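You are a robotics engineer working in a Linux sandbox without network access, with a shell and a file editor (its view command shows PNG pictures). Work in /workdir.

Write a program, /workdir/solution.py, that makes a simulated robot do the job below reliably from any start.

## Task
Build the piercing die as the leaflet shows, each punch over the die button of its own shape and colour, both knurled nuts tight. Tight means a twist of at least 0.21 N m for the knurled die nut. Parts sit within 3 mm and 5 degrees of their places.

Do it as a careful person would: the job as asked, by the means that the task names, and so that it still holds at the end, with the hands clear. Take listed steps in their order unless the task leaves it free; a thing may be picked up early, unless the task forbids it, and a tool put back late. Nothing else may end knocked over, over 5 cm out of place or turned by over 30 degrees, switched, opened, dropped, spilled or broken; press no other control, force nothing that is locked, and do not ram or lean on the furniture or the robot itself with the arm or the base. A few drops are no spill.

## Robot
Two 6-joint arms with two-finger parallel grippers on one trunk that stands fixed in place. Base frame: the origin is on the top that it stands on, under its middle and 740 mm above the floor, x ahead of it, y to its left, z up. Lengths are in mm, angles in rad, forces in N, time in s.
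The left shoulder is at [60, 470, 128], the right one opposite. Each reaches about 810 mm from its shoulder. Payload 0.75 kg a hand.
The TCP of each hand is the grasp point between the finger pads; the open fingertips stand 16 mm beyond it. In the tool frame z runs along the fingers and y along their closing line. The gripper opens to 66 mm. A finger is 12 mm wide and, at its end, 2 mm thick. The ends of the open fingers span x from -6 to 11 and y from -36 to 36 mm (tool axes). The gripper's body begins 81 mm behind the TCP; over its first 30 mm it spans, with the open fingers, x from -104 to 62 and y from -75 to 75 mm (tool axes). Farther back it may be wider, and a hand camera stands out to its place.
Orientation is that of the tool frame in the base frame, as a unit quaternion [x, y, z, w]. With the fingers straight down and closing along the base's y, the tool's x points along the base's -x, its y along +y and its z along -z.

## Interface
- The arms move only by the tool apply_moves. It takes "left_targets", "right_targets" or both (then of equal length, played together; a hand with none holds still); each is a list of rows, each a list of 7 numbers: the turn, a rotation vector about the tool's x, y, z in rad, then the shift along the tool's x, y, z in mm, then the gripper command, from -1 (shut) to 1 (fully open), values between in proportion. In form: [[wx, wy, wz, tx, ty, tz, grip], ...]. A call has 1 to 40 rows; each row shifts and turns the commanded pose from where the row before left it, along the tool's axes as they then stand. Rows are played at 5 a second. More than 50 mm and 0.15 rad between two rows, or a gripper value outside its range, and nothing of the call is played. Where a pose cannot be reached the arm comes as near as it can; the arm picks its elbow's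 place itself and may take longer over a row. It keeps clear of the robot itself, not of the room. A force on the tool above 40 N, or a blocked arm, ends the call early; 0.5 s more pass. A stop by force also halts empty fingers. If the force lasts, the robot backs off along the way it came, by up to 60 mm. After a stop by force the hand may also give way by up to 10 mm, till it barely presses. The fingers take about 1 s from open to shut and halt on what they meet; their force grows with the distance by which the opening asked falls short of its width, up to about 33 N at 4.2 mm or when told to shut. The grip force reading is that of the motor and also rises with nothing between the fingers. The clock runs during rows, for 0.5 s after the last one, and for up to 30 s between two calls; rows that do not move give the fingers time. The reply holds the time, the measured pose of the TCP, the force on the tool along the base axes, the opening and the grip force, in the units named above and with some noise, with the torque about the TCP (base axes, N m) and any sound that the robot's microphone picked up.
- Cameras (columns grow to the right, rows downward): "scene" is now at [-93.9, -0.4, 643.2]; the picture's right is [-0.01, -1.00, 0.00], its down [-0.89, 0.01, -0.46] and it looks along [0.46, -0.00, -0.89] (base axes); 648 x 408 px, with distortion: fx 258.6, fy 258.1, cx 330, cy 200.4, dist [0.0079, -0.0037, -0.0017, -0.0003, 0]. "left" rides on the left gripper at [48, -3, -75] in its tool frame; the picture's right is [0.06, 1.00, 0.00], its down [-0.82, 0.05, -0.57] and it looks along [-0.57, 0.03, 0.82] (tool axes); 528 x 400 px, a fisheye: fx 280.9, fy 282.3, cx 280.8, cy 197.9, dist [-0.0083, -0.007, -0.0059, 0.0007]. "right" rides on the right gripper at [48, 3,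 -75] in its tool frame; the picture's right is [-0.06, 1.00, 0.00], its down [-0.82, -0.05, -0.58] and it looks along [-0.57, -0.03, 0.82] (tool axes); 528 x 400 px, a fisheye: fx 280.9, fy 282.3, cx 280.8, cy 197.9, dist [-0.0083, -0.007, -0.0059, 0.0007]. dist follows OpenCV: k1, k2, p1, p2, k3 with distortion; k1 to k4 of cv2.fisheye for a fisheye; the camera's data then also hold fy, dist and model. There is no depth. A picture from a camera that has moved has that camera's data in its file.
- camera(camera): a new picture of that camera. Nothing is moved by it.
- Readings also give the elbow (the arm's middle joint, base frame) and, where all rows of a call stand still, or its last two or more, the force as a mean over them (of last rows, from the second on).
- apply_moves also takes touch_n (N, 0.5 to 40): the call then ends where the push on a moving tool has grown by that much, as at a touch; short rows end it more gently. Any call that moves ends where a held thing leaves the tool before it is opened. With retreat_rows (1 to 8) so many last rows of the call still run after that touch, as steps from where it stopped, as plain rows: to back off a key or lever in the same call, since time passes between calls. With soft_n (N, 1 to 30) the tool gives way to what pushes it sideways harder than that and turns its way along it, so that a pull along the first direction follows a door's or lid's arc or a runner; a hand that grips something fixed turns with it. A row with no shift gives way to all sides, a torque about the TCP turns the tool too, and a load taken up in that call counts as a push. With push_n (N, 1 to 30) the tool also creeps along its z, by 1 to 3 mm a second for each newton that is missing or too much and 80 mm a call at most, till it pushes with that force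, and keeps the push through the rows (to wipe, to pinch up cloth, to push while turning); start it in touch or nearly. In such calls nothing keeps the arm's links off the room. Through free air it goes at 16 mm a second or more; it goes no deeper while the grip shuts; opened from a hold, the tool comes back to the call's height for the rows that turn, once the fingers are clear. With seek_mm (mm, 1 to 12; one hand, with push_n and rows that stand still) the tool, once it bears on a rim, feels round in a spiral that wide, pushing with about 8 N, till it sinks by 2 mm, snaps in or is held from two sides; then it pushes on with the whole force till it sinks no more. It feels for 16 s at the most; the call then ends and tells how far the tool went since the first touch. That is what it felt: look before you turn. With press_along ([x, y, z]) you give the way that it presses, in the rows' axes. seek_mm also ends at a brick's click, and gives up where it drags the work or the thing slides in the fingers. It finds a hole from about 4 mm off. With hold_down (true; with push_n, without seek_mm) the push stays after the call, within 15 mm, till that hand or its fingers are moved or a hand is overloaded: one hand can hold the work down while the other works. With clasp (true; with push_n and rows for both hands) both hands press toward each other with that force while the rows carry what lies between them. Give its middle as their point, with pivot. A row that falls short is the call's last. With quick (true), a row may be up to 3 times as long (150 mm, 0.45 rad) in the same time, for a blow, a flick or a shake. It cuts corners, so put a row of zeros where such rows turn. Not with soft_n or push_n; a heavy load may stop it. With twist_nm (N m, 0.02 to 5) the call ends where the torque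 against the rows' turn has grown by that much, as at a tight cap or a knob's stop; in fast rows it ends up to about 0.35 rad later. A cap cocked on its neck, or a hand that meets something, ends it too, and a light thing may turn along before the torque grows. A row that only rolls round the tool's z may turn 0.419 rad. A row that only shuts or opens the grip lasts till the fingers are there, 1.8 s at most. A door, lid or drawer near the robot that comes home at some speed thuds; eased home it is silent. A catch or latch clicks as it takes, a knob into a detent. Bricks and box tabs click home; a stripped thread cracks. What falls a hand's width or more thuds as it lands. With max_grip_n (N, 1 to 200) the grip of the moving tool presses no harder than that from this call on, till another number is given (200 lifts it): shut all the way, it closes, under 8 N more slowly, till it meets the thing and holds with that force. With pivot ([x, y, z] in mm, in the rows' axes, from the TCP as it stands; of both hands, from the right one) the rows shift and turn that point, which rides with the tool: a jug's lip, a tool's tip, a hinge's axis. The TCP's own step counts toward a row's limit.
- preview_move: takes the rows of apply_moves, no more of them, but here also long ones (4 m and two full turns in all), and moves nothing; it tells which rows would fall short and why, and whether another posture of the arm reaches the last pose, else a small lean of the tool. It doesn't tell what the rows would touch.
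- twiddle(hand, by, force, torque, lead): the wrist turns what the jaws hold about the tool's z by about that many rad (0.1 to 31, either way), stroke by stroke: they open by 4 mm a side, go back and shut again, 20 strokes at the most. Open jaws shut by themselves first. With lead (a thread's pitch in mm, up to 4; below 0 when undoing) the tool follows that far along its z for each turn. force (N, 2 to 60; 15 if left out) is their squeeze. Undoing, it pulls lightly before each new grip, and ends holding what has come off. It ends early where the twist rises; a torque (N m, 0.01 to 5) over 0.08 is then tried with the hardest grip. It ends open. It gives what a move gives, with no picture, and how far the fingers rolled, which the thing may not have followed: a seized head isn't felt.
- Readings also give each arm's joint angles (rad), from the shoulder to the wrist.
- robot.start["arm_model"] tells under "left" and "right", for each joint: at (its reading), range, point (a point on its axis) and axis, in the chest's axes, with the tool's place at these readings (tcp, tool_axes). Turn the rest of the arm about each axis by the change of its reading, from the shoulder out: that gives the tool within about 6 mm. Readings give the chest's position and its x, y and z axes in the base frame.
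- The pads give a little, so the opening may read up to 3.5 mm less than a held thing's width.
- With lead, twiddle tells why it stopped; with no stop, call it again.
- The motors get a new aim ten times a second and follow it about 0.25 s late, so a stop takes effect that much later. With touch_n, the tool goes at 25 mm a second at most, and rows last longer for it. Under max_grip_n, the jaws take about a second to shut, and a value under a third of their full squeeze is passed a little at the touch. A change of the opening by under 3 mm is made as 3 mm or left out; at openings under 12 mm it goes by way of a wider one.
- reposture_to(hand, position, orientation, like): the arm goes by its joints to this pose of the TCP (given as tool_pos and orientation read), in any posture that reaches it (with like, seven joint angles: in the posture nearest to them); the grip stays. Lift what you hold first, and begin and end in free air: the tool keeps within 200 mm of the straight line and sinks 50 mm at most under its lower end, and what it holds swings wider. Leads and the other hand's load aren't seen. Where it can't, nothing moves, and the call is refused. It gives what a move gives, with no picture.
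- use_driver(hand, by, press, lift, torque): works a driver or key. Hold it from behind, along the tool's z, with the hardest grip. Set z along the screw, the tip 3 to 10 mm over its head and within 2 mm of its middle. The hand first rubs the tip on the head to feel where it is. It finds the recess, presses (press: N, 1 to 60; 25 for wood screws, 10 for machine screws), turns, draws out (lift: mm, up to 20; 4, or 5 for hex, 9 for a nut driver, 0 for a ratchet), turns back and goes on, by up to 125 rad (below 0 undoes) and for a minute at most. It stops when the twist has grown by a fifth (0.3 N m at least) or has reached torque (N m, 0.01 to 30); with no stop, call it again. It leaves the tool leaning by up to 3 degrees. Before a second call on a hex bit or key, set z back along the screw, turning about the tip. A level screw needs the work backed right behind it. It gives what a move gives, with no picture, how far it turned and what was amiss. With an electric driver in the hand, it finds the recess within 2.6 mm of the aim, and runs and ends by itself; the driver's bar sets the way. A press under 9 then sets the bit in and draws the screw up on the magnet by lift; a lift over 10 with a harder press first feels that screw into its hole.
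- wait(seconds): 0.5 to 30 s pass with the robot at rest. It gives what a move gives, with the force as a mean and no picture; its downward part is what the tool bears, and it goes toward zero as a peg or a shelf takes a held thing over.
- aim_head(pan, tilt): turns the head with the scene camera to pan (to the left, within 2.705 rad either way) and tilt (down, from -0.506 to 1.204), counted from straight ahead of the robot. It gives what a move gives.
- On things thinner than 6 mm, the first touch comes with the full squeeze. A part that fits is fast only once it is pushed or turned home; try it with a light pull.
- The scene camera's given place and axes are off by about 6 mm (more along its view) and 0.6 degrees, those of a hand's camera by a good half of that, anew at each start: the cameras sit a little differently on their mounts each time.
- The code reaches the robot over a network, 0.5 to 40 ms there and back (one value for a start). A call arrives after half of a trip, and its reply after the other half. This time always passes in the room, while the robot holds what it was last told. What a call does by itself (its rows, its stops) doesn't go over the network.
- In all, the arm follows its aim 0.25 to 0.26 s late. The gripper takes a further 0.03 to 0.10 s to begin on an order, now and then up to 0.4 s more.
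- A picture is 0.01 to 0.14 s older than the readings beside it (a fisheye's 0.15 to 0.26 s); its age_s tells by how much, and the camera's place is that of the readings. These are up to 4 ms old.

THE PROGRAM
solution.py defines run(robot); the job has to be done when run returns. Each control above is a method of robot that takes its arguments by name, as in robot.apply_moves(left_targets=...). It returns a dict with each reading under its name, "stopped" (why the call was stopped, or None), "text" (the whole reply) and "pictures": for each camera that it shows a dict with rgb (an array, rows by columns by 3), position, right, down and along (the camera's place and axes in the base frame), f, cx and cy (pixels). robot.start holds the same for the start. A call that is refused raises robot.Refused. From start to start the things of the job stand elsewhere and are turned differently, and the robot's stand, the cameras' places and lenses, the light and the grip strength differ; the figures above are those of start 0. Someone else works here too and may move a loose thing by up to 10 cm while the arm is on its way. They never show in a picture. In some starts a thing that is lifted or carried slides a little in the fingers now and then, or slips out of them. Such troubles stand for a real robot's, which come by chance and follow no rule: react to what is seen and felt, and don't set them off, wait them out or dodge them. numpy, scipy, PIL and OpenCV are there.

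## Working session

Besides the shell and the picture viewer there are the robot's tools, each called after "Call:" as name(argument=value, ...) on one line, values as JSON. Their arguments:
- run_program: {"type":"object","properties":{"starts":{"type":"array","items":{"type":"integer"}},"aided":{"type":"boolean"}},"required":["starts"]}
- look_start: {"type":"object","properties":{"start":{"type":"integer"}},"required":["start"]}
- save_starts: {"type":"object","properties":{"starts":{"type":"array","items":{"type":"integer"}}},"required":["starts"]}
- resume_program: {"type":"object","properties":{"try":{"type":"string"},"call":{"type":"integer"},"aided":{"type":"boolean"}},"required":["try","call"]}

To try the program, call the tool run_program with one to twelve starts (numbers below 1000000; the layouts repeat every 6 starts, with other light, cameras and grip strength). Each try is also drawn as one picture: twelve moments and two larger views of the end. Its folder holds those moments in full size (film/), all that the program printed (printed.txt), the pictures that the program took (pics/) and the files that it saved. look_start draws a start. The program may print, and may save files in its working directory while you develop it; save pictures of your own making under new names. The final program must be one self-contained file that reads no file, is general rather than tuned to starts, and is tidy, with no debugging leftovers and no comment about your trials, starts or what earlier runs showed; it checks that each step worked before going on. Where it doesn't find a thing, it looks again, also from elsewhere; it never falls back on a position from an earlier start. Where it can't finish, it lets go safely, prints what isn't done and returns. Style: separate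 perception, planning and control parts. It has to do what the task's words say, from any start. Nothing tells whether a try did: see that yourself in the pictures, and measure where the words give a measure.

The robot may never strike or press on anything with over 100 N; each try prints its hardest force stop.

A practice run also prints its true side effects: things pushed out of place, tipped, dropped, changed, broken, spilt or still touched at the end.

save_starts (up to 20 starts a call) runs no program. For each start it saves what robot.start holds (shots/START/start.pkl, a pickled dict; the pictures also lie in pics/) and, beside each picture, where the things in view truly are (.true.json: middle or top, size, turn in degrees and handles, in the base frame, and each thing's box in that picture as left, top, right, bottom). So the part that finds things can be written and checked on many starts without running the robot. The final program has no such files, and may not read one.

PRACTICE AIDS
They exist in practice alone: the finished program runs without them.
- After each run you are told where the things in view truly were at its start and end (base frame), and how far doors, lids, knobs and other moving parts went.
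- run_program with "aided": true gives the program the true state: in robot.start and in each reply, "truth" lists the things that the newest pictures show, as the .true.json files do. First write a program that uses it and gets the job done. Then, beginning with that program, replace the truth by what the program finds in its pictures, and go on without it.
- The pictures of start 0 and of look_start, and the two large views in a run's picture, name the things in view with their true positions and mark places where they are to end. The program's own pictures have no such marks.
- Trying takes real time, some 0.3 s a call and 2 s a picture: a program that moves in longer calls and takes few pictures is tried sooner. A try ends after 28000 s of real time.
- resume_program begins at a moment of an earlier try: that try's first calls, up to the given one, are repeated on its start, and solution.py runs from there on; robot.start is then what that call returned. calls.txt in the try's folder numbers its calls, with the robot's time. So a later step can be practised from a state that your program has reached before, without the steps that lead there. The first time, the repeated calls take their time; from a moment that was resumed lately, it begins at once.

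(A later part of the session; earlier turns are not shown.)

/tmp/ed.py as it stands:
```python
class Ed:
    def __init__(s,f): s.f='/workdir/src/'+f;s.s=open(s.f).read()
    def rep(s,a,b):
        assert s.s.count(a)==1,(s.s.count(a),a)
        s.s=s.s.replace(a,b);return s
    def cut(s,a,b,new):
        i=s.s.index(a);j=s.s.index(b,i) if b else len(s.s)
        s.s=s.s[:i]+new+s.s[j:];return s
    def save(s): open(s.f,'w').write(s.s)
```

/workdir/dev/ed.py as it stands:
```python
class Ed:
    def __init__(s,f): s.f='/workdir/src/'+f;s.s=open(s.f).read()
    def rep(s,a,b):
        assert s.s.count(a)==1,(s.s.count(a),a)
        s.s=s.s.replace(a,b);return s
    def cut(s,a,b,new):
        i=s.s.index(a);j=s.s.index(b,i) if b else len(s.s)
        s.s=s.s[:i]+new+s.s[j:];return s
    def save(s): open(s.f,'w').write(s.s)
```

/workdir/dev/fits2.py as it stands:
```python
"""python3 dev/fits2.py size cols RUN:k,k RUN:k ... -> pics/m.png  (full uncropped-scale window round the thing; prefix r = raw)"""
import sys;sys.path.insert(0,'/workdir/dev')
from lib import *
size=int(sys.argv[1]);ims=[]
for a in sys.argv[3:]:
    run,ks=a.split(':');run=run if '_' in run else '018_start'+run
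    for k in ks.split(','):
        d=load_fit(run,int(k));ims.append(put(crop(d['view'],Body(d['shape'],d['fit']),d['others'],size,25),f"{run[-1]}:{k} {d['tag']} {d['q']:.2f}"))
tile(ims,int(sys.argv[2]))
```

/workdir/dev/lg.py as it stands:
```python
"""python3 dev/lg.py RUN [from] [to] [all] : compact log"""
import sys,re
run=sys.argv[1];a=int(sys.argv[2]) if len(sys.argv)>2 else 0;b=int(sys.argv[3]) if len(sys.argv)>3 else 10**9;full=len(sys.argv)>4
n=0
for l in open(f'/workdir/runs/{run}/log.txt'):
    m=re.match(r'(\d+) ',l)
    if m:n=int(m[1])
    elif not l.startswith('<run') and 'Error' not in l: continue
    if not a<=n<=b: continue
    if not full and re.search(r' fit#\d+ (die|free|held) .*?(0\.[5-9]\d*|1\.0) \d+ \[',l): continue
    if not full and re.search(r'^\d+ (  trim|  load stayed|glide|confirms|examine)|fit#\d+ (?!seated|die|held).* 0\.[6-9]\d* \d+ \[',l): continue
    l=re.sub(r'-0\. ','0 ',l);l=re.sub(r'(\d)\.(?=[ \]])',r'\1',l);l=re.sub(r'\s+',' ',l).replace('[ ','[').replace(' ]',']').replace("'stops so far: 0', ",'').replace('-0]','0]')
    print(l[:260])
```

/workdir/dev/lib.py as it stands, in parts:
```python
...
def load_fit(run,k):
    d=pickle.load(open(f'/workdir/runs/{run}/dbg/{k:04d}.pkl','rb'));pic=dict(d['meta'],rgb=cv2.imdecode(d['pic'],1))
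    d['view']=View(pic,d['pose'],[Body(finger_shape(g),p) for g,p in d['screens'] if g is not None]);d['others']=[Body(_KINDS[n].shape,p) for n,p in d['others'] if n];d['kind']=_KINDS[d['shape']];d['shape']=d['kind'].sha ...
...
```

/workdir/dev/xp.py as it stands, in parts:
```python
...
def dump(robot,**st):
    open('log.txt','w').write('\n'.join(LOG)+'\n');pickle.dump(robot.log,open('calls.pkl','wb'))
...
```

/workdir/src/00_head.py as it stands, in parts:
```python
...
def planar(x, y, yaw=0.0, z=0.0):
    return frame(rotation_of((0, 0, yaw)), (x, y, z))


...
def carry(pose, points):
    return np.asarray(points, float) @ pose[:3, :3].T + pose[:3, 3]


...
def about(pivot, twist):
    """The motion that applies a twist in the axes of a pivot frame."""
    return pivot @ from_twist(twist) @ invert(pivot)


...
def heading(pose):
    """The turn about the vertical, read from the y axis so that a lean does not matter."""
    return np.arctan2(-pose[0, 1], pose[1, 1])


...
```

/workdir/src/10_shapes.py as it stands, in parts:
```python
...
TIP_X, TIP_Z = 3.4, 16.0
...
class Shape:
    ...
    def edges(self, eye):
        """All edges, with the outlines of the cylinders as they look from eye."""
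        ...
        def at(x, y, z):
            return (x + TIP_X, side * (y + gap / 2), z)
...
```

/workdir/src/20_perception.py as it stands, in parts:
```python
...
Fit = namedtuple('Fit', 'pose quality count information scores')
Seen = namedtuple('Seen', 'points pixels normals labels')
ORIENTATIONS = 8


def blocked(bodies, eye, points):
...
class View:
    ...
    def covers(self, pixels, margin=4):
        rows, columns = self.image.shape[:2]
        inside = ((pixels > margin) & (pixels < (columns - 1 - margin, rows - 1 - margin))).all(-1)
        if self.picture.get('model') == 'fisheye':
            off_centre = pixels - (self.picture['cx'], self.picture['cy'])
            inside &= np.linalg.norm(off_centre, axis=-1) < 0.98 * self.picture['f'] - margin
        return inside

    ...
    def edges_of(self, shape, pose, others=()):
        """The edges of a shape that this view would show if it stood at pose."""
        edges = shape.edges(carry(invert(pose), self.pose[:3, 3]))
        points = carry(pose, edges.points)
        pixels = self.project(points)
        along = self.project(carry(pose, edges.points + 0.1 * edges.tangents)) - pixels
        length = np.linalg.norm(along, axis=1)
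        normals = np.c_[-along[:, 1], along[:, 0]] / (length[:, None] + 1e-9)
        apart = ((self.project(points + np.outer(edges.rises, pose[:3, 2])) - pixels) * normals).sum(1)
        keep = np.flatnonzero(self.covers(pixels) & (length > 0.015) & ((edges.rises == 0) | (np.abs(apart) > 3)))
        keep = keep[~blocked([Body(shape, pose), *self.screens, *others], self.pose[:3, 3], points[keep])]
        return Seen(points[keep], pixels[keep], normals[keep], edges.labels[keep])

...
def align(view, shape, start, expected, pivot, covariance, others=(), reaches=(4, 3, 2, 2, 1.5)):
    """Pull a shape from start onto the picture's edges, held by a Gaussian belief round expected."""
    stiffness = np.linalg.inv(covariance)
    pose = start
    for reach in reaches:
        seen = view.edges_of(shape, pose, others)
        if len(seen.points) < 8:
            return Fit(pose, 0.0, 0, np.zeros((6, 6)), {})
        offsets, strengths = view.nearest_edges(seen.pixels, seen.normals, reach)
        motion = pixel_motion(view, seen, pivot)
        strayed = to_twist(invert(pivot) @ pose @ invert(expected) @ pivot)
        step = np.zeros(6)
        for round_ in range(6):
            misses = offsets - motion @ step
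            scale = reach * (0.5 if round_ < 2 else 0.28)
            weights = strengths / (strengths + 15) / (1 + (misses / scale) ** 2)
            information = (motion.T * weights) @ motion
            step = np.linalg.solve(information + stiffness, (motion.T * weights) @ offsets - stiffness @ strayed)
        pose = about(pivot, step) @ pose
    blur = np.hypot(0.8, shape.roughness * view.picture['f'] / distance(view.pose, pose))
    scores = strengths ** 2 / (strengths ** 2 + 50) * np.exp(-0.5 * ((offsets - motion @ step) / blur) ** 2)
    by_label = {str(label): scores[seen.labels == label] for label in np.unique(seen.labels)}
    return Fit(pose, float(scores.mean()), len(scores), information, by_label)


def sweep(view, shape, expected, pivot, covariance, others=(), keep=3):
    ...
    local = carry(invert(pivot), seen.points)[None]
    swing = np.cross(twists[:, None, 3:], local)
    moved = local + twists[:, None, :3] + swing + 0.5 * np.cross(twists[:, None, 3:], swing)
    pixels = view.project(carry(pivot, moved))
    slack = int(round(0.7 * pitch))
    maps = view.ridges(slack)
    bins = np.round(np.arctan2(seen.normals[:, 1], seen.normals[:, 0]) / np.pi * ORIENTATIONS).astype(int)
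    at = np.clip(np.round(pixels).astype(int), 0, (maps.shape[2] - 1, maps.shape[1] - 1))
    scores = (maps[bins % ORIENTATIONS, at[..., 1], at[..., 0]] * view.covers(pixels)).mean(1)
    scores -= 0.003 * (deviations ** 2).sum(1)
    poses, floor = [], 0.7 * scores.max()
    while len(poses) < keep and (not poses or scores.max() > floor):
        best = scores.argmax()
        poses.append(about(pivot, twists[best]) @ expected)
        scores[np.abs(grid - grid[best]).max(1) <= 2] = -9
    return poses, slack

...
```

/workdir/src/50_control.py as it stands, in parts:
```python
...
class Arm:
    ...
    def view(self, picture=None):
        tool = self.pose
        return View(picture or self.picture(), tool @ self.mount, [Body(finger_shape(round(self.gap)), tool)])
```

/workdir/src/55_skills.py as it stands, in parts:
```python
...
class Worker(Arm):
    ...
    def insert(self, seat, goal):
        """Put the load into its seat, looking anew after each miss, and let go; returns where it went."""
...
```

View /workdir/pics/m.png

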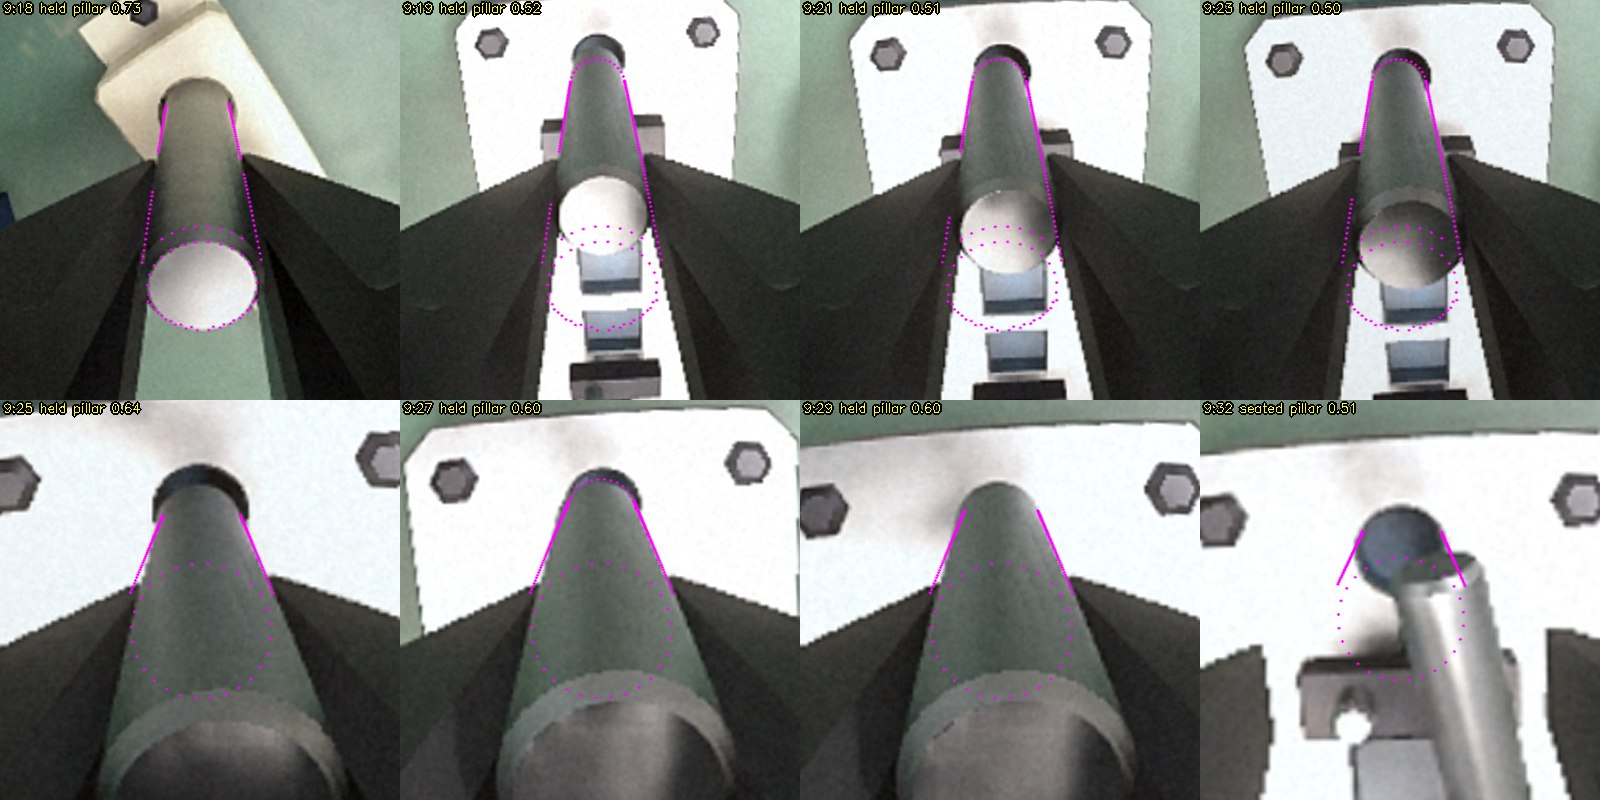

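```bash
cd /workdir && python3 dev/lg.py 025_start19 318 651 all | grep -v "trim\|glide\| die " | cut -c1-200 | head -90
```

```text
318 load SLID [0.61, 0.73, 0.73] [0 -0.1 1.2 0 0 0] 
318 fit#44 held pillar 0.73 178 [0.1 0 1.2 0 0 0] 
342 lined [-0.02 0.7 3.56] [-0.2 0.3 0.1] lead [-3 -22 7 11 -11 -3] F [-2 -16 -3] 
348 sunk [-0.29 -0.55 -5.45] [-0.9 0.4 0.1] lead [-3 -8 5 10 -7 -3] F [0 3 4] 
354 down [-0.35 1.05 1.76] [0.3 0.3 0] lead [-1 8 25 3 -2 -1] F [3 19 17] 
356 load stayed [0.64, 0.67, 0.72] [0 0 0 -0.1 0 0] 
356 fit#46 held pillar 0.64 144 [0 0 0 0 -0.1 0] 
356 HOME? [-1.4 0 2.6 -0.1 0.4 0] 
361 fit#49 seated pillar 0.9 148 [-0.2 0.1 0.1 0 -0.1 0] 
361 fit#50 free pillar 0.91 148 [-0.2 -0.1 0.4 0.1 -0.2 0] 
361 CHECKPOINT fitting the round button robot 422s real 507s 
362 leg round button right final 0.4 [180.4 -233.7 24.5 0 0 49.4] 
366 fit#51 round button 0.7 154 [-0.2 0.2 -0.5 0 0 0.7] 
368 fit#52 round button 0.86 153 [-0.4 0.2 -0.5 0 0 2.2] 
372 fit#53 round button 0.81 153 [-0.1 -0.3 0.1 0 0 -0.1] 
376 grasp [0.87 -0.24 -0.61] [-0.3 -0.3 0.5] lead [-2 5 6 12 -9 -9] F [0 -4 4] 
378 gap 23.2 
379 load stayed [0.78, 0.76, 0.77] [0.5 -0.2 0 0 0 -0.1] 
379 fit#54 held round button 0.78 138 [0.5 0.2 0 0 0 -0.1] 
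383 load SWUNG [0.35, 0.51, 0.76] [-0.1 0 1.1 0 4.4 -0.1] 
383 fit#55 held round button 0.76 147 [0 -0.3 1.1 -4.4 0 -0.1] 
383 SETBACK the round button has slid too far in the fingers 
387 load stayed [0.71, 0.72, 0.75] [0 -0.1 0 0 0 -0.1] 
387 fit#56 held round button 0.71 141 [0.1 0 0 0 0 -0.1] 
395 set down [1.06 1.04 0.2] [0.3 -0.2 -0.2] lead [-3 8 11 16 -4 -12] F [0 1 9] 
402 CHECKPOINT fitting the round button robot 482s real 578s 
403 leg round button right final 0.5 [192.1 -253.3 24.5 0 0 150] 
407 fit#57 round button 0.69 155 [0.9 0.7 -0.2 0 0 2.2] 
409 fit#58 round button 0.78 154 [0 0 0 0 0 -3.2] 
413 fit#59 round button 0.72 152 [-0.1 -0.1 0.4 0 0 1.1] 
417 grasp [0.16 -0.2 -0.15] [-0.3 0 0.1] lead [0 9 9 10 -11 -2] F [0 0 5] 
419 gap 23.2 
420 load stayed [0.7, 0.69, 0.7] [-0.1 -0.5 0 0 0 0] 
420 fit#60 held round button 0.7 137 [0.3 0.4 0 0 0 0] 
424 load SWUNG [0.31, 0.46, 0.77] [0 0.2 1.5 0 10.5 -0.3] 
424 fit#61 held round button 0.77 145 [-0.2 -0.5 1.5 -10.5 -0.1 -0.3] 
424 SETBACK the round button has slid too far in the fingers 
428 load stayed [0.76, 0.77, 0.77] [0 0 0 0 0 0] 
428 fit#62 held round button 0.76 142 [0 0 0 0 0 0] 
436 set down [0.86 1.44 0.56] [0.1 -0.2 0.1] lead [-3 7 16 13 -7 -6] F [3 7 8] 
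443 CHECKPOINT fitting the round button robot 540s real 649s 
444 leg round button right final 0.5 [192.1 -253.3 24.5 0 0 150] 
448 fit#63 round button 0.72 155 [0.7 1.3 -0.2 0 0 2.2] 
450 fit#64 round button 0.77 154 [-0.3 -0.2 -0.2 0 0 -1] 
454 fit#65 round button 0.8 152 [0.2 0 0.7 -0.1 0 -0.9] 
458 grasp [0.42 0.31 0.2] [0.3 -0.2 0] lead [-3 9 6 9 -12 -6] F [-2 0 5] 
460 gap 23.2 
461 load stayed [0.67, 0.75, 0.74] [0.6 -0.6 0 0 0 -0.2] 
461 fit#66 held round button 0.67 137 [-0.2 0.8 0 0 0 -0.2] 
465 load SWUNG [0.34, 0.42, 0.77] [-0.1 0.3 1.8 0 8.7 -0.3] 
465 fit#67 held round button 0.77 144 [-0.3 -0.5 1.7 -8.7 0 -0.3] 
465 SETBACK the round button has slid too far in the fingers 
469 load stayed [0.76, 0.76, 0.76] [0 0 0 0 0 -0.1] 
469 fit#68 held round button 0.76 141 [0 0 0 0 0 -0.1] 
477 set down [1.2 1.83 0.09] [0.4 -0.1 0] lead [1 10 12 9 -3 -4] F [3 8 12] 
484 CHECKPOINT fitting the round button robot 598s real 719s 
485 leg round button right final 0.5 [192.1 -253.3 24.5 0 0 150] 
489 fit#69 round button 0.66 155 [1.1 1.3 -0.4 0 0 1.7] 
491 fit#70 round button 0.8 154 [-0.5 0 -0.3 0 0 -1.1] 
495 fit#71 round button 0.76 152 [0.2 0.1 0.5 -0.1 0 -0.7] 
499 grasp [-1.33 0.74 -0.56] [0 0.1 -0.4] lead [0 10 6 15 -12 -8] F [1 0 7] 
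501 gap 23.2 
502 load stayed [0.75, 0.6, 0.65] [-0.8 -0.3 0 0 0 0] 
502 fit#72 held round button 0.75 138 [0.9 -0.2 0 0 0 0] 
506 load SWUNG [0.41, 0.51, 0.78] [-0.2 0 -1.1 0 9.2 -0.1] 
506 fit#73 held round button 0.78 137 [0 -0.5 -0.7 -9.2 0 -0.1] 
506 SETBACK the round button has slid too far in the fingers 
510 load stayed [0.71, 0.74, 0.77] [0 -0.2 0 0 0 -0.2] 
510 fit#74 held round button 0.71 137 [0.1 -0.1 0 0 0 -0.2] 
519 set down [0.38 1.88 -0.02] [0.4 0 0] lead [5 17 9 5 -5 4] F [2 3 14] 
526 CHECKPOINT fitting the round button robot 656s real 791s 
527 leg round button right final 0.4 [196.7 -252.1 24.5 0 0 60] 
531 fit#75 round button 0.76 155 [0.1 2 -0.4 0 0 0.8] 
533 fit#76 round button 0.85 154 [0 -0.4 -0.4 0 0 -0.3] 
537 fit#77 round button 0.81 152 [0 0.1 0.1 0 0 0] 
541 grasp [0.95 0.66 0.45] [0.3 -0.3 0.1] lead [0 -20 3 6 -1 0] F [5 11 -6] 
543 gap 23.2 
544 load stayed [0.78, 0.75, 0.77] [-0.1 -0.3 0 0 0 -0.1] 
544 fit#78 held round button 0.78 137 [0.2 -0.3 0 0 0 -0.1] 
548 load SWUNG [0.33, 0.45, 0.76] [0 0 1.1 0 7.6 0] 
548 fit#79 held round button 0.76 141 [0 -0.4 1.3 -7.6 -0.1 0] 
548 SETBACK the round button has slid too far in the fingers 
552 load stayed [0.79, 0.79, 0.79] [0 -0.1 0 0 0 0] 
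552 fit#80 held round button 0.79 136 [0 0 0 0 0 0] 
560 set down [1.14 1.6 0.23] [0.3 -0.3 -0.1] lead [1 13 8 15 0 -7] F [3 4 10] 
567 CHECKPOINT fitting the round button robot 711s real 862s 
568 leg round button right final 0.5 [192.1 -253.3 24.5 0 0 150] 
572 fit#81 round button 0.65 155 [1 1.2 -0.5 0 0 1.8] 
574 fit#82 round button 0.8 154 [0 0.1 0.1 0 0 -2.6] 
577 fit#83 round button 0.71 152 [-0.6 -0.3 0.1 0 0 0.7] 
```

```bash
cd /workdir && python3 dev/fits2.py 400 4 025_start19:54,55,60,61,66,67,72,73; for r in 17 18 19 20; do echo $r $(grep " gap " runs/025_start$r/log.txt | cut -d' ' -f3 | tr '\n' ' '); grep -c "load stayed" runs/025_start$r/log.txt; grep "load [SW]" runs/025_start$r/log.txt | cut -c1-100; done; sed -n 378,384p runs/025_start19/calls.txt | cut -c1-200
```

```text
17 15.2 15.2 22.9 23.2 22.9 41.9 27.0 27.0 39.7 20.8 20.8 20.8 39.7 27.0 26.4 27.0 26.4 26.7 27.0 27.0 26.4 27.0 26.4 27.0 27.0 26.4 27.0 26.7 27.0 27.0 26.7 27.0 26.7 26.7 27.0
58
712   load SWUNG [0.29, 0.35, 0.76] [  0.    0.1  -0.6  -0.  -12.4   0.2]
18 15.1 15.1 23.0 23.4 23.0 41.8 41.8 26.6 26.3 40.0 20.9 20.9 20.9 40.0 26.3 26.6 26.3 27.0 27.0 26.3 27.0 27.0 26.3 26.6 27.0 27.0 26.3 26.6 27.0 27.0 27.0 27.0 26.6 26.3 26.6 26.6 26.6
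52
88   load SLID [0.49, 0.56, 0.63] [-0.   0.2 -0.5 -0.  -0.  -0. ]
118   load SLID [0.44, 0.58, 0.61] [ 0.   0.1  0.9 -0.1  0.   0. ]
151   load SLID [0.59, 0.69, 0.72] [ 0.  -0.  -1.1 -0.1 -0.  -0. ]
315   load SLID [0.35, 0.52, 0.52] [ 0.   0.  -2.6 -0.  -0.   0.1]
823   load SLID [0.55, 0.79, 0.8] [ 0.  -0.2 -1.3 -0.1 -0.  -0. ]
896   load WIDE [0.49, 0.55, 0.6, 0.71] [ 0.  -0.1 -0.7  0.  -0.9  6.4]
1007   load SWUNG [0.61, 0.63, 0.73, 0.7] [-0.  -0.1 -0.3 -0.  -2.5 -0. ]
19 15.2 15.0 23.2 23.2 23.2 23.2 23.2 23.2 23.2
22
128   load WIDE [0.32, 0.27, 0.39, 0.64] [ -2.9   0.5  -9.7  -0.  -10.2  -0. ]
232   load SLID [0.58, 0.72, 0.77] [ 0.   0.1 -2.5 -0.  -0.   0. ]
276   load SLID [0.54, 0.69, 0.74] [ 0.   0.  -1.6 -0.  -0.   0. ]
318   load SLID [0.61, 0.73, 0.73] [ 0.  -0.1  1.2 -0.   0.   0. ]
383   load SWUNG [0.35, 0.51, 0.76] [-0.1 -0.   1.1 -0.   4.4 -0.1]
424   load SWUNG [0.31, 0.46, 0.77] [ 0.   0.2  1.5  0.  10.5 -0.3]
465   load SWUNG [0.34, 0.42, 0.77] [-0.1  0.3  1.8  0.   8.7 -0.3]
506   load SWUNG [0.41, 0.51, 0.78] [-0.2  0.  -1.1 -0.   9.2 -0.1]
548   load SWUNG [0.33, 0.45, 0.76] [-0.   0.   1.1  0.   7.6 -0. ]
588   load SWUNG [0.35, 0.38, 0.72] [-0.1  0.2 -0.5 -0.  12.3 -0.2]
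630   load SWUNG [0.33, 0.47, 0.74] [ 0.1  0.1  1.1  0.   8.9 -0.3]
634   load SLID [0.43, 0.71, 0.75] [ 0.  -0.2 -2.7  0.  -0.  -0.2]
20 15.1 15.1 23.0 23.0 23.3 23.0 41.7 26.7 27.0 39.8 20.7 20.5 20.7 20.7 39.8 26.7 26.7 26.4 26.7 26.9 27.0 26.4 27.0 26.5 26.4 26.7 27.0 26.8 26.5 26.8 27.0 26.8 26.9 26.9 26.8 26.4 26.8
57
81   load WIDE [0.43, 0.42, 0.43, 0.52] [-2.3 -0.5  0.7  0.   2.  -0. ]
122   load SLID [0.35, 0.39, 0.46, 0.44] [-0.   0.1 -0.3 -0.1 -0.  -0. ]
157   load SLID [0.31, 0.42, 0.44, 0.44] [ 0.  -0.1  0.6 -0.  -0.   0. ]
182   load SLID [0.36, 0.44, 0.5, 0.45] [ 0.  -0.   1.5 -0.  -0.   0. ]
212   load SWUNG [0.36, 0.42, 0.48, 0.54] [ 0.   0.3  1.6  0.1 -4.8  0. ]
295   load SLID [0.52, 0.63, 0.65] [-0.  -0.2  0.8 -0.1  0.   0. ]
339   load SLID [0.46, 0.58, 0.58] [-0.  -0.1 -0.6  0.  -0.   0. ]
401   load SLID [0.4, 0.72, 0.73] [ 0.  -0.1 -1.1  0.  -0.  -0.1]
984   load SWUNG [0.45, 0.45, 0.57] [ 0.1 -0.5 -1.9  0.   5.6 -0. ]
992   load SWUNG [0.36, 0.36, 0.53] [ 0.1 -0.3  1.4 -0.  -8.3 -0. ]
1039   load SLID [0.45, 0.61, 0.61] [ 0.   0.7 -1.   0.  -0.   0. ]
1330   load SLID [0.26, 0.34, 0.4, 0.42] [ 0.  -0.   2.4  0.   0.   0. ]
1334   load WIDE [0.18, 0.42, 0.49, 0.67] [ 3.8 -0.2  0.6 -0.  -0.5 -0. ]
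378 443.0 s apply_moves
379 443.0 s camera
380 444.8 s apply_moves
381 444.9 s preview_move
382 451.8 s apply_moves
383 451.9 s camera
384 453.7 s apply_moves
```

View /workdir/pics/m.png

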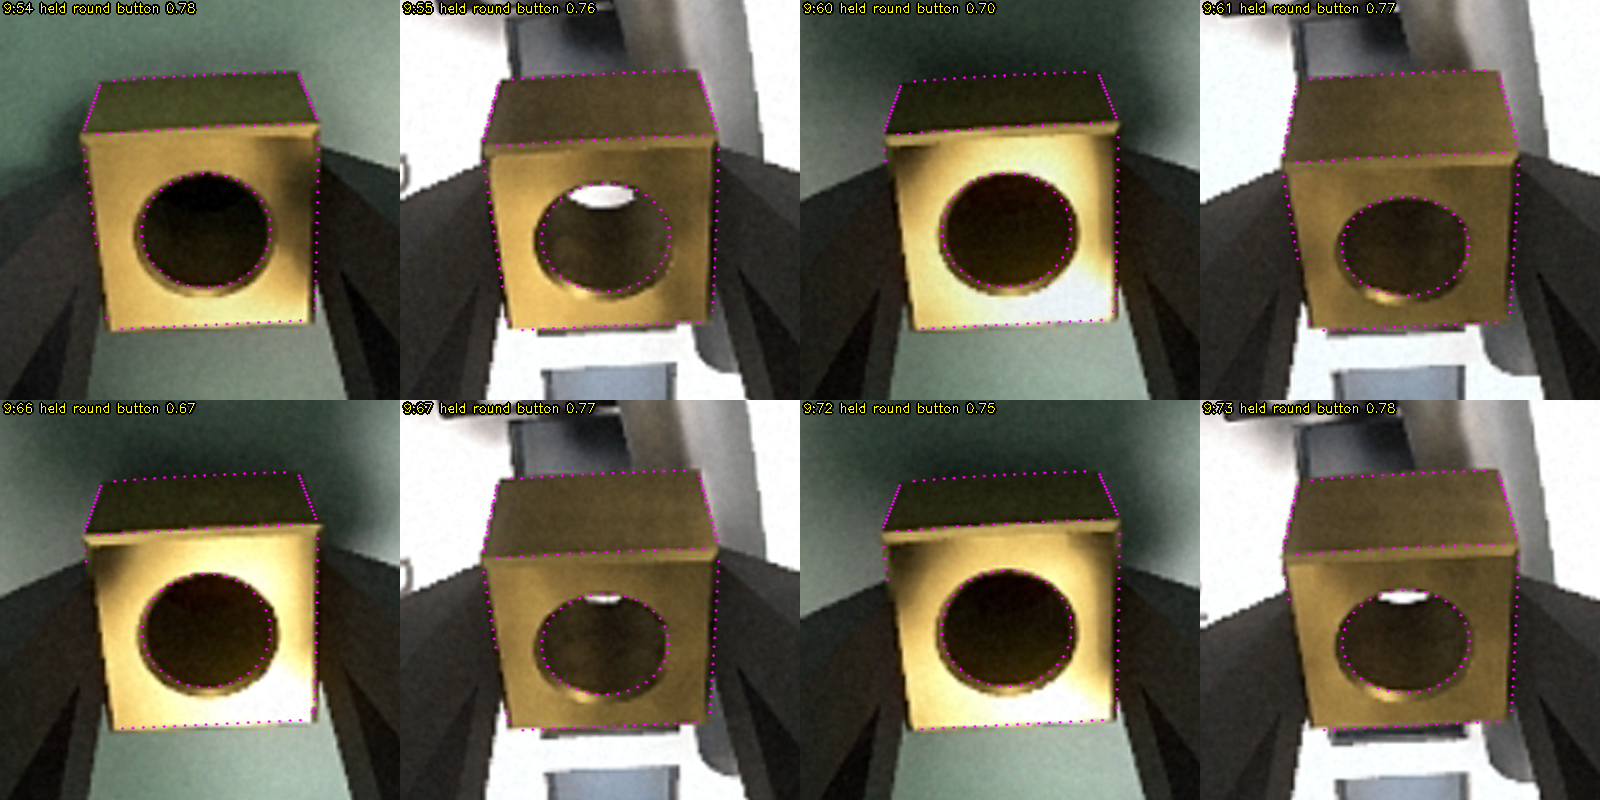

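```bash
cd /workdir && for r in 18 20; do grep "held" runs/025_start$r/log.txt | awk '{for(i=1;i<=NF;i++) if($i ~ /^0\.[0-9]+$/){q=$i;break}; if(q<0.62) printf "%s:%s:%s:%s ",$1,$2,$4,q}'; echo; done; python3 dev/lg.py 025_start20 61 260 | cut -c1-150
```

```text
79:fit#18:pillar:0.57 88:fit#19:pillar:0.56 93:fit#21:pillar:0.56 118:fit#23:pillar:0.58 227:fit#47:round:0.58 267:fit#49:round:0.58 315:fit#55:diamond:0.52 320:fit#57:diamond:0.48 357:fit#59:diamond:0.38 402:fit#65:cross:0.61 407:fit#67:cross:0.52 433:fit#69:cross:0.45 523:fit#84:stripper:0.57 669:fit#109:spring:0.57 673:fit#110:spring:0.61 678:fit#113:spring:0.59 724:fit#116:spring:0.55 751:fit#125:punch:0.61 887:fit#156:diamond:0.54 928:fit#163:diamond:0.58 965:fit#175:cross:0.59 1036:fit#187:top:0.58 1043:fit#190:top:0.56 1086:fit#193:top:0.59 1109:fit#201:nut:0.52 1113:fit#202:nut:0.57 1118:fit#205:nut:0.54 1161:fit#211:nut:0.5 1165:fit#212:nut:0.52 1170:fit#215:nut:0.53 
81:fit#18:pillar:0.52 90:fit#19:pillar:0.44 93:fit#21:pillar:0.46 122:fit#23:pillar:0.39 157:fit#25:pillar:0.42 182:fit#27:pillar:0.44 212:fit#29:pillar:0.48 217:fit#31:pillar:0.45 263:fit#33:pillar:0.43 286:fit#41:pillar:0.49 300:fit#44:pillar:0.6 305:fit#46:pillar:0.61 339:fit#48:pillar:0.58 362:fit#56:round:0.55 489:fit#71:diamond:0.58 493:fit#72:diamond:0.53 498:fit#74:diamond:0.52 537:fit#76:diamond:0.41 577:fit#81:cross:0.53 582:fit#82:cross:0.57 587:fit#84:cross:0.52 617:fit#86:cross:0.56 808:fit#119:spring:0.54 812:fit#120:spring:0.55 817:fit#123:spring:0.54 853:fit#126:spring:0.54 878:fit#134:punch:0.57 926:fit#143:punch:0.58 984:fit#157:round:0.57 992:fit#158:round:0.53 997:fit#161:round:0.54 1039:fit#164:round:0.61 1107:fit#179:diamond:0.59 1211:fit#204:top:0.59 1218:fit#207:top:0.6 1241:fit#210:top:0.52 1264:fit#218:nut:0.54 1268:fit#219:nut:0.55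 1273:fit#222:nut:0.56 1278:fit#225:nut:0.56 1330:fit#231:nut:0.34 1365:fit#236:nut:0.45 1369:fit#237:nut:0.55 1374:fit#240:nut:0.56 
61 pins [197.29 40.59] 
61 CHECKPOINT fitting the pillar robot 84s real 92s 
61 costs [[0.0, 0.0], [1.5, 1.5]] 
64 leg pillar left final 0.0 [235.5 321.2 73 0 0 -75.6] 
78 grasp [-0.05 -0.15 -0.68] [0.1 0 0] lead [-2 3 2 17 8 -9] F [-1 3 3] 
80 gap 15.1 
81 load WIDE [0.43, 0.42, 0.43, 0.52] [-2.3 -0.5 0.7 0 2 0] 
90 fit#19 held pillar 0.44 179 [-0.1 0 0 0 0.1 0] 
93 fit#21 held pillar 0.46 180 [0 0 0 0 0 0] 
110 lined [0.3 -1.74 6.11] [-0.5 0.4 -0.1] lead [1 -13 -6 19 4 -7] F [0 1 -2] 
115 sunk [-0.49 -0.59 0.79] [0.2 0.5 -0.1] lead [-1 4 -6 18 4 -8] F [-3 13 1] 
116 rubbed 1.5 
116 sunk [-0.71 0.73 0.7] [0.5 0.7 -0.1] lead [1 3 -6 16 -2 -5] F [-1 4 7] 
116 MISS 0 
122 load SLID [0.35, 0.39, 0.46, 0.44] [0 0.1 -0.3 -0.1 0 0] 
122 fit#23 held pillar 0.39 179 [0.1 0 -0.3 0 0.1 0] 
147 lined [0.44 -2.24 3.49] [-0.6 0.4 -0.2] lead [-1 -9 -4 17 2 -8] F [2 -4 3] 
151 sunk [0.28 -1.17 0.31] [-0.1 0.5 -0.2] lead [-1 7 -4 17 0 -8] F [-2 10 5] 
152 rubbed 1.5 
152 sunk [0.42 -1.97 0.17] [-0.2 0.5 -0.1] lead [-1 6 -3 18 3 -10] F [-2 6 7] 
152 MISS 1 
157 load SLID [0.31, 0.42, 0.44, 0.44] [0 -0.1 0.6 0 0 0] 
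157 fit#25 held pillar 0.42 179 [-0.1 0 0.6 0 0 0] 
171 lined [0.04 -0.79 1.93] [0.2 -0.2 -0.1] lead [-3 -9 -4 18 -2 -8] F [-1 4 2] 
174 sunk [-0.09 -1.12 0.85] [0.3 -0.2 -0.1] lead [-4 7 -3 17 -2 -8] F [-3 8 8] 
175 rubbed 1.5 
176 sunk [0.82 -2.28 0.85] [0.2 -0.1 0.2] lead [-1 7 1 16 0 -10] F [0 4 9] 
176 MISS 2 
182 load SLID [0.36, 0.44, 0.5, 0.45] [0 0 1.5 0 0 0] 
182 fit#27 held pillar 0.44 179 [0 0 1.5 0 0 0] 
205 lined [-0.04 -0.55 2.4] [0.4 -0.6 -0.3] lead [-4 -12 -4 18 -2 -7] F [-3 11 -3] 
207 sunk [0.04 -1.3 2.33] [0.2 -0.6 -0.3] lead [-4 4 -4 18 1 -7] F [-2 8 5] 
208 rubbed 1.5 
209 sunk [1.39 -1.1 2.4] [0.5 -0.4 -0.1] lead [-2 5 1 15 -5 -7] F [0 6 7] 
209 MISS 3 
212 load SWUNG [0.36, 0.42, 0.48, 0.54] [0 0.3 1.6 0.1 -4.8 0] 
212 fit#29 held pillar 0.48 179 [0.4 -0.1 1.4 -4.6 -1.3 0] 
217 fit#31 held pillar 0.45 178 [0.1 0 0 0 0 0] 
244 lined [0.26 -1 2.92] [0.4 0.8 0.1] lead [-4 -14 0 15 0 -6] F [0 -1 1] 
250 sunk [0.49 0.9 -6.17] [1.4 0.9 0.1] lead [-3 -3 -2 17 5 -6] F [-3 5 0] 
256 down [-0.31 0.84 3.4] [-0.2 0 0.3] lead [-4 19 8 15 4 -9] F [-1 1 16] 
257 rubbed 3 
```

```bash
cd /workdir && python3 dev/fits2.py 400 4 025_start20:17,18,19,23,29,33,76,231 025_start18:18,19,59,69
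```

```text
(no output)
```

View /workdir/pics/m.png

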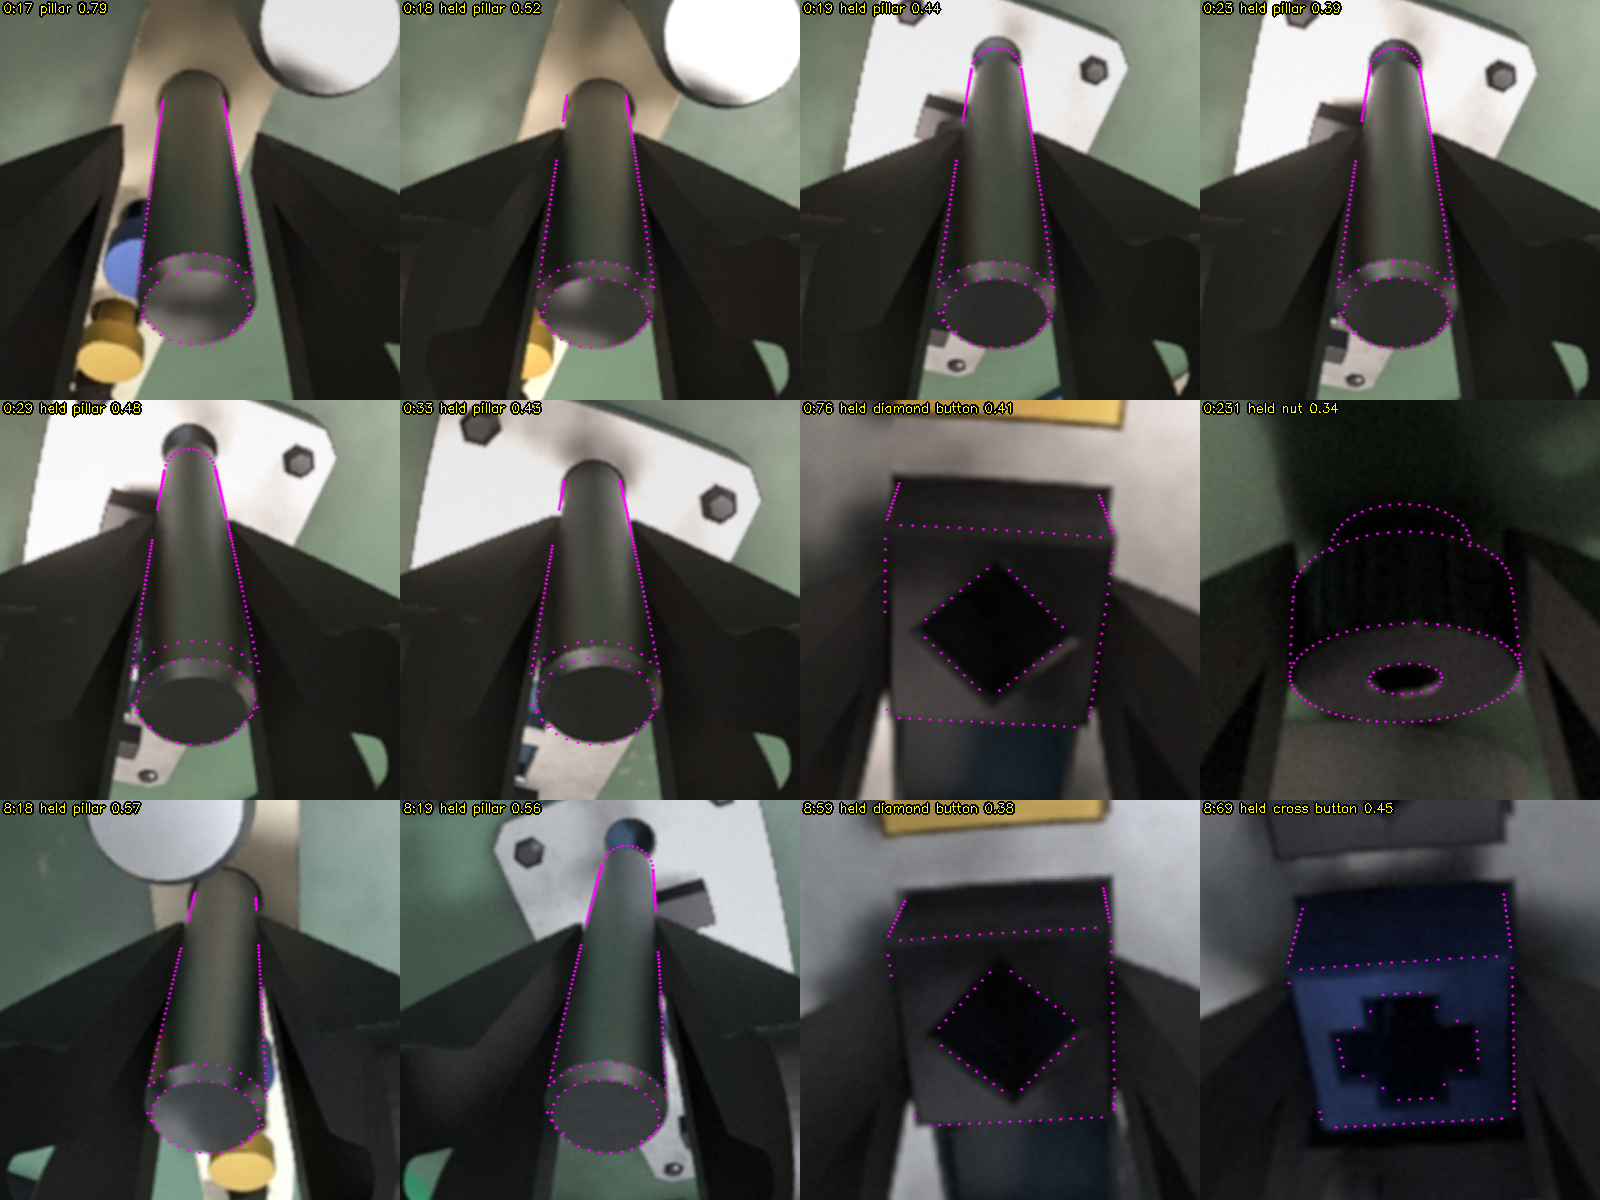

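```bash
cd /workdir && python3 - <<'E'
import sys;sys.path.insert(0,'dev')
from ed import Ed
e=Ed('20_perception.py')
e.rep("Seen = namedtuple('Seen', 'points pixels normals labels')","Seen = namedtuple('Seen', 'points pixels normals lengths labels')")
e.rep("return Seen(points[keep], pixels[keep], normals[keep], edges.labels[keep])","return Seen(points[keep], pixels[keep], normals[keep], length[keep] ** POWER, edges.labels[keep])")
e.rep("return Fit(pose, float(scores.mean()), len(scores), information, by_label)","return Fit(pose, float(np.average(scores, weights=seen.lengths)), len(scores), information, by_label)")
e.rep("scores = (maps[bins % ORIENTATIONS, at[..., 1], at[..., 0]] * view.covers(pixels)).mean(1)","scores = (maps[bins % ORIENTATIONS, at[..., 1], at[..., 0]] * view.covers(pixels)) @ seen.lengths / seen.lengths.sum()")
e.rep("ORIENTATIONS = 8\n","ORIENTATIONS = 8\nPOWER = 1\n")
e.save()
E
cat > dev/t_disc.py <<'E'
import sys;sys.path.insert(0,'/workdir/dev')
import lib
from lib import *
import glob,re,collections
items=[]
for run in ['019_start7','019_start9','020_start6','020_start8','021_start10','021_start11','025_start17','025_start18','025_start20']:
    seen=collections.Counter()
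    for m in re.finditer(r'\d+ fit#(\d+) (held [a-z ]+?) (0\.\d+) ',open(f'/workdir/runs/{run}/log.txt').read()):
        seen[m[2]]+=1
        if seen[m[2]] in (1,2,4): items.append((run,int(m[1]),m[2]))
part=int(sys.argv[1]);items=items[part::2]
out=[]
for run,k,tag in items:
    d=load_fit(run,k);v=d['view'];tool=v.screens[0].pose;pads=carry(tool,(TIP_X,0,TIP_Z-4));pivot=planar(*pads[:2],heading(tool),pads[2]);sh=d['shape']
    raw=v.image.copy();row={}
    for name,power,g in (('plain',0,1),('w',1,1),('wg',1,0.6),('g',0,0.6)):
        lib.POWER=power;v.image=raw if g==1 else np.float32(((raw+4)/104)**g*104/g);v._ridges={}
        best=align(v,sh,d['fit'],d['fit'],pivot,np.diag(np.array([.3,.5,.7,.002,.015,.008])**2),d['others'])
        tight=np.diag(np.array([.03,.5,.01,.002,.001,.008])**2);w=[]
        for tw in ((0,0,3,0,0,0),(0,0,-3,0,0,0),(0,0,10,0,0,0),(0,0,-10,0,0,0),(0,0,0,0,.07,0),(0,0,0,0,-.07,0)):
            p=about(pivot,tw)@best.pose;w.append(align(v,sh,p,p,pivot,tight,d['others'],(3,2,1.5)).quality)
        row[name]=(best.quality,w)
    out.append((run,k,tag,row))
pickle.dump(out,open(f'/tmp/disc{part}.pkl','wb'))
E
(python3 dev/t_disc.py 0 & python3 dev/t_disc.py 1; wait); python3 - <<'E'
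import pickle,numpy as np,collections
o=pickle.load(open('/tmp/disc0.pkl','rb'))+pickle.load(open('/tmp/disc1.pkl','rb'))
by=collections.defaultdict(list)
for r in o: by[r[2]].append(r[3])
for t,rs in by.items():
    print(f'{t[5:]:15s}{len(rs):3d}',end='')
    for n in ('plain','w','g','wg'):
        q=np.array([r[n][0] for r in rs]);w=np.array([r[n][1] for r in rs]);m=q-w.max(1)
        print(f' | {n} q {q.min():.2f} {np.median(q):.2f} far {w[:,2:4].max():.2f} marg {m.min():.2f} {np.median(m):.2f}',end='')
    print()
E
```

```text
pillar          27 | plain q 0.45 0.62 far 0.58 marg 0.09 0.15 | w q 0.47 0.61 far 0.41 marg 0.19 0.26 | g q 0.46 0.66 far 0.61 marg 0.07 0.14 | wg q 0.49 0.66 far 0.45 marg 0.18 0.25
round button    27 | plain q 0.57 0.73 far 0.31 marg 0.11 0.20 | w q 0.59 0.74 far 0.27 marg 0.14 0.24 | g q 0.62 0.75 far 0.35 marg 0.10 0.20 | wg q 0.63 0.78 far 0.33 marg 0.12 0.22
diamond button  27 | plain q 0.41 0.68 far 0.30 marg 0.02 0.13 | w q 0.41 0.64 far 0.25 marg 0.01 0.11 | g q 0.51 0.73 far 0.33 marg 0.02 0.12 | wg q 0.50 0.71 far 0.29 marg 0.02 0.13
cross button    27 | plain q 0.53 0.67 far 0.32 marg 0.09 0.19 | w q 0.52 0.68 far 0.28 marg 0.08 0.22 | g q 0.61 0.72 far 0.37 marg 0.10 0.20 | wg q 0.61 0.75 far 0.35 marg 0.11 0.24
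stripper        27 | plain q 0.64 0.79 far 0.26 marg 0.20 0.34 | w q 0.65 0.80 far 0.27 marg 0.21 0.32 | g q 0.65 0.80 far 0.27 marg 0.19 0.32 | wg q 0.66 0.81 far 0.28 marg 0.20 0.31
spring          27 | plain q 0.64 0.69 far 0.65 marg 0.06 0.11 | w q 0.60 0.66 far 0.54 marg 0.06 0.14 | g q 0.68 0.72 far 0.66 marg 0.05 0.11 | wg q 0.64 0.70 far 0.57 marg 0.06 0.12
punch plate     27 | plain q 0.57 0.69 far 0.31 marg -0.12 0.24 | w q 0.57 0.69 far 0.30 marg -0.10 0.20 | g q 0.56 0.69 far 0.28 marg -0.10 0.24 | wg q 0.56 0.68 far 0.28 marg -0.05 0.21
round punch     27 | plain q 0.58 0.77 far 0.49 marg 0.02 0.13 | w q 0.51 0.77 far 0.45 marg -0.08 0.13 | g q 0.56 0.78 far 0.49 marg -0.02 0.11 | wg q 0.50 0.77 far 0.42 marg -0.04 0.11
diamond punch   27 | plain q 0.54 0.73 far 0.48 marg -0.02 0.14 | w q 0.57 0.72 far 0.40 marg -0.03 0.15 | g q 0.60 0.77 far 0.51 marg -0.02 0.14 | wg q 0.63 0.76 far 0.46 marg -0.02 0.14
cross punch     27 | plain q 0.52 0.72 far 0.50 marg -0.02 0.14 | w q 0.51 0.73 far 0.47 marg -0.04 0.15 | g q 0.53 0.73 far 0.53 marg -0.01 0.12 | wg q 0.53 0.74 far 0.49 marg -0.03 0.13
top shoe        24 | plain q 0.54 0.70 far 0.22 marg 0.22 0.40 | w q 0.55 0.68 far 0.21 marg 0.28 0.38 | g q 0.58 0.70 far 0.26 marg 0.24 0.36 | wg q 0.61 0.70 far 0.24 marg 0.29 0.37
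nut             23 | plain q 0.47 0.57 far 0.29 marg 0.06 0.11 | w q 0.46 0.57 far 0.26 marg 0.07 0.12 | g q 0.58 0.67 far 0.37 marg 0.06 0.12 | wg q 0.58 0.68 far 0.37 marg 0.08 0.14
```

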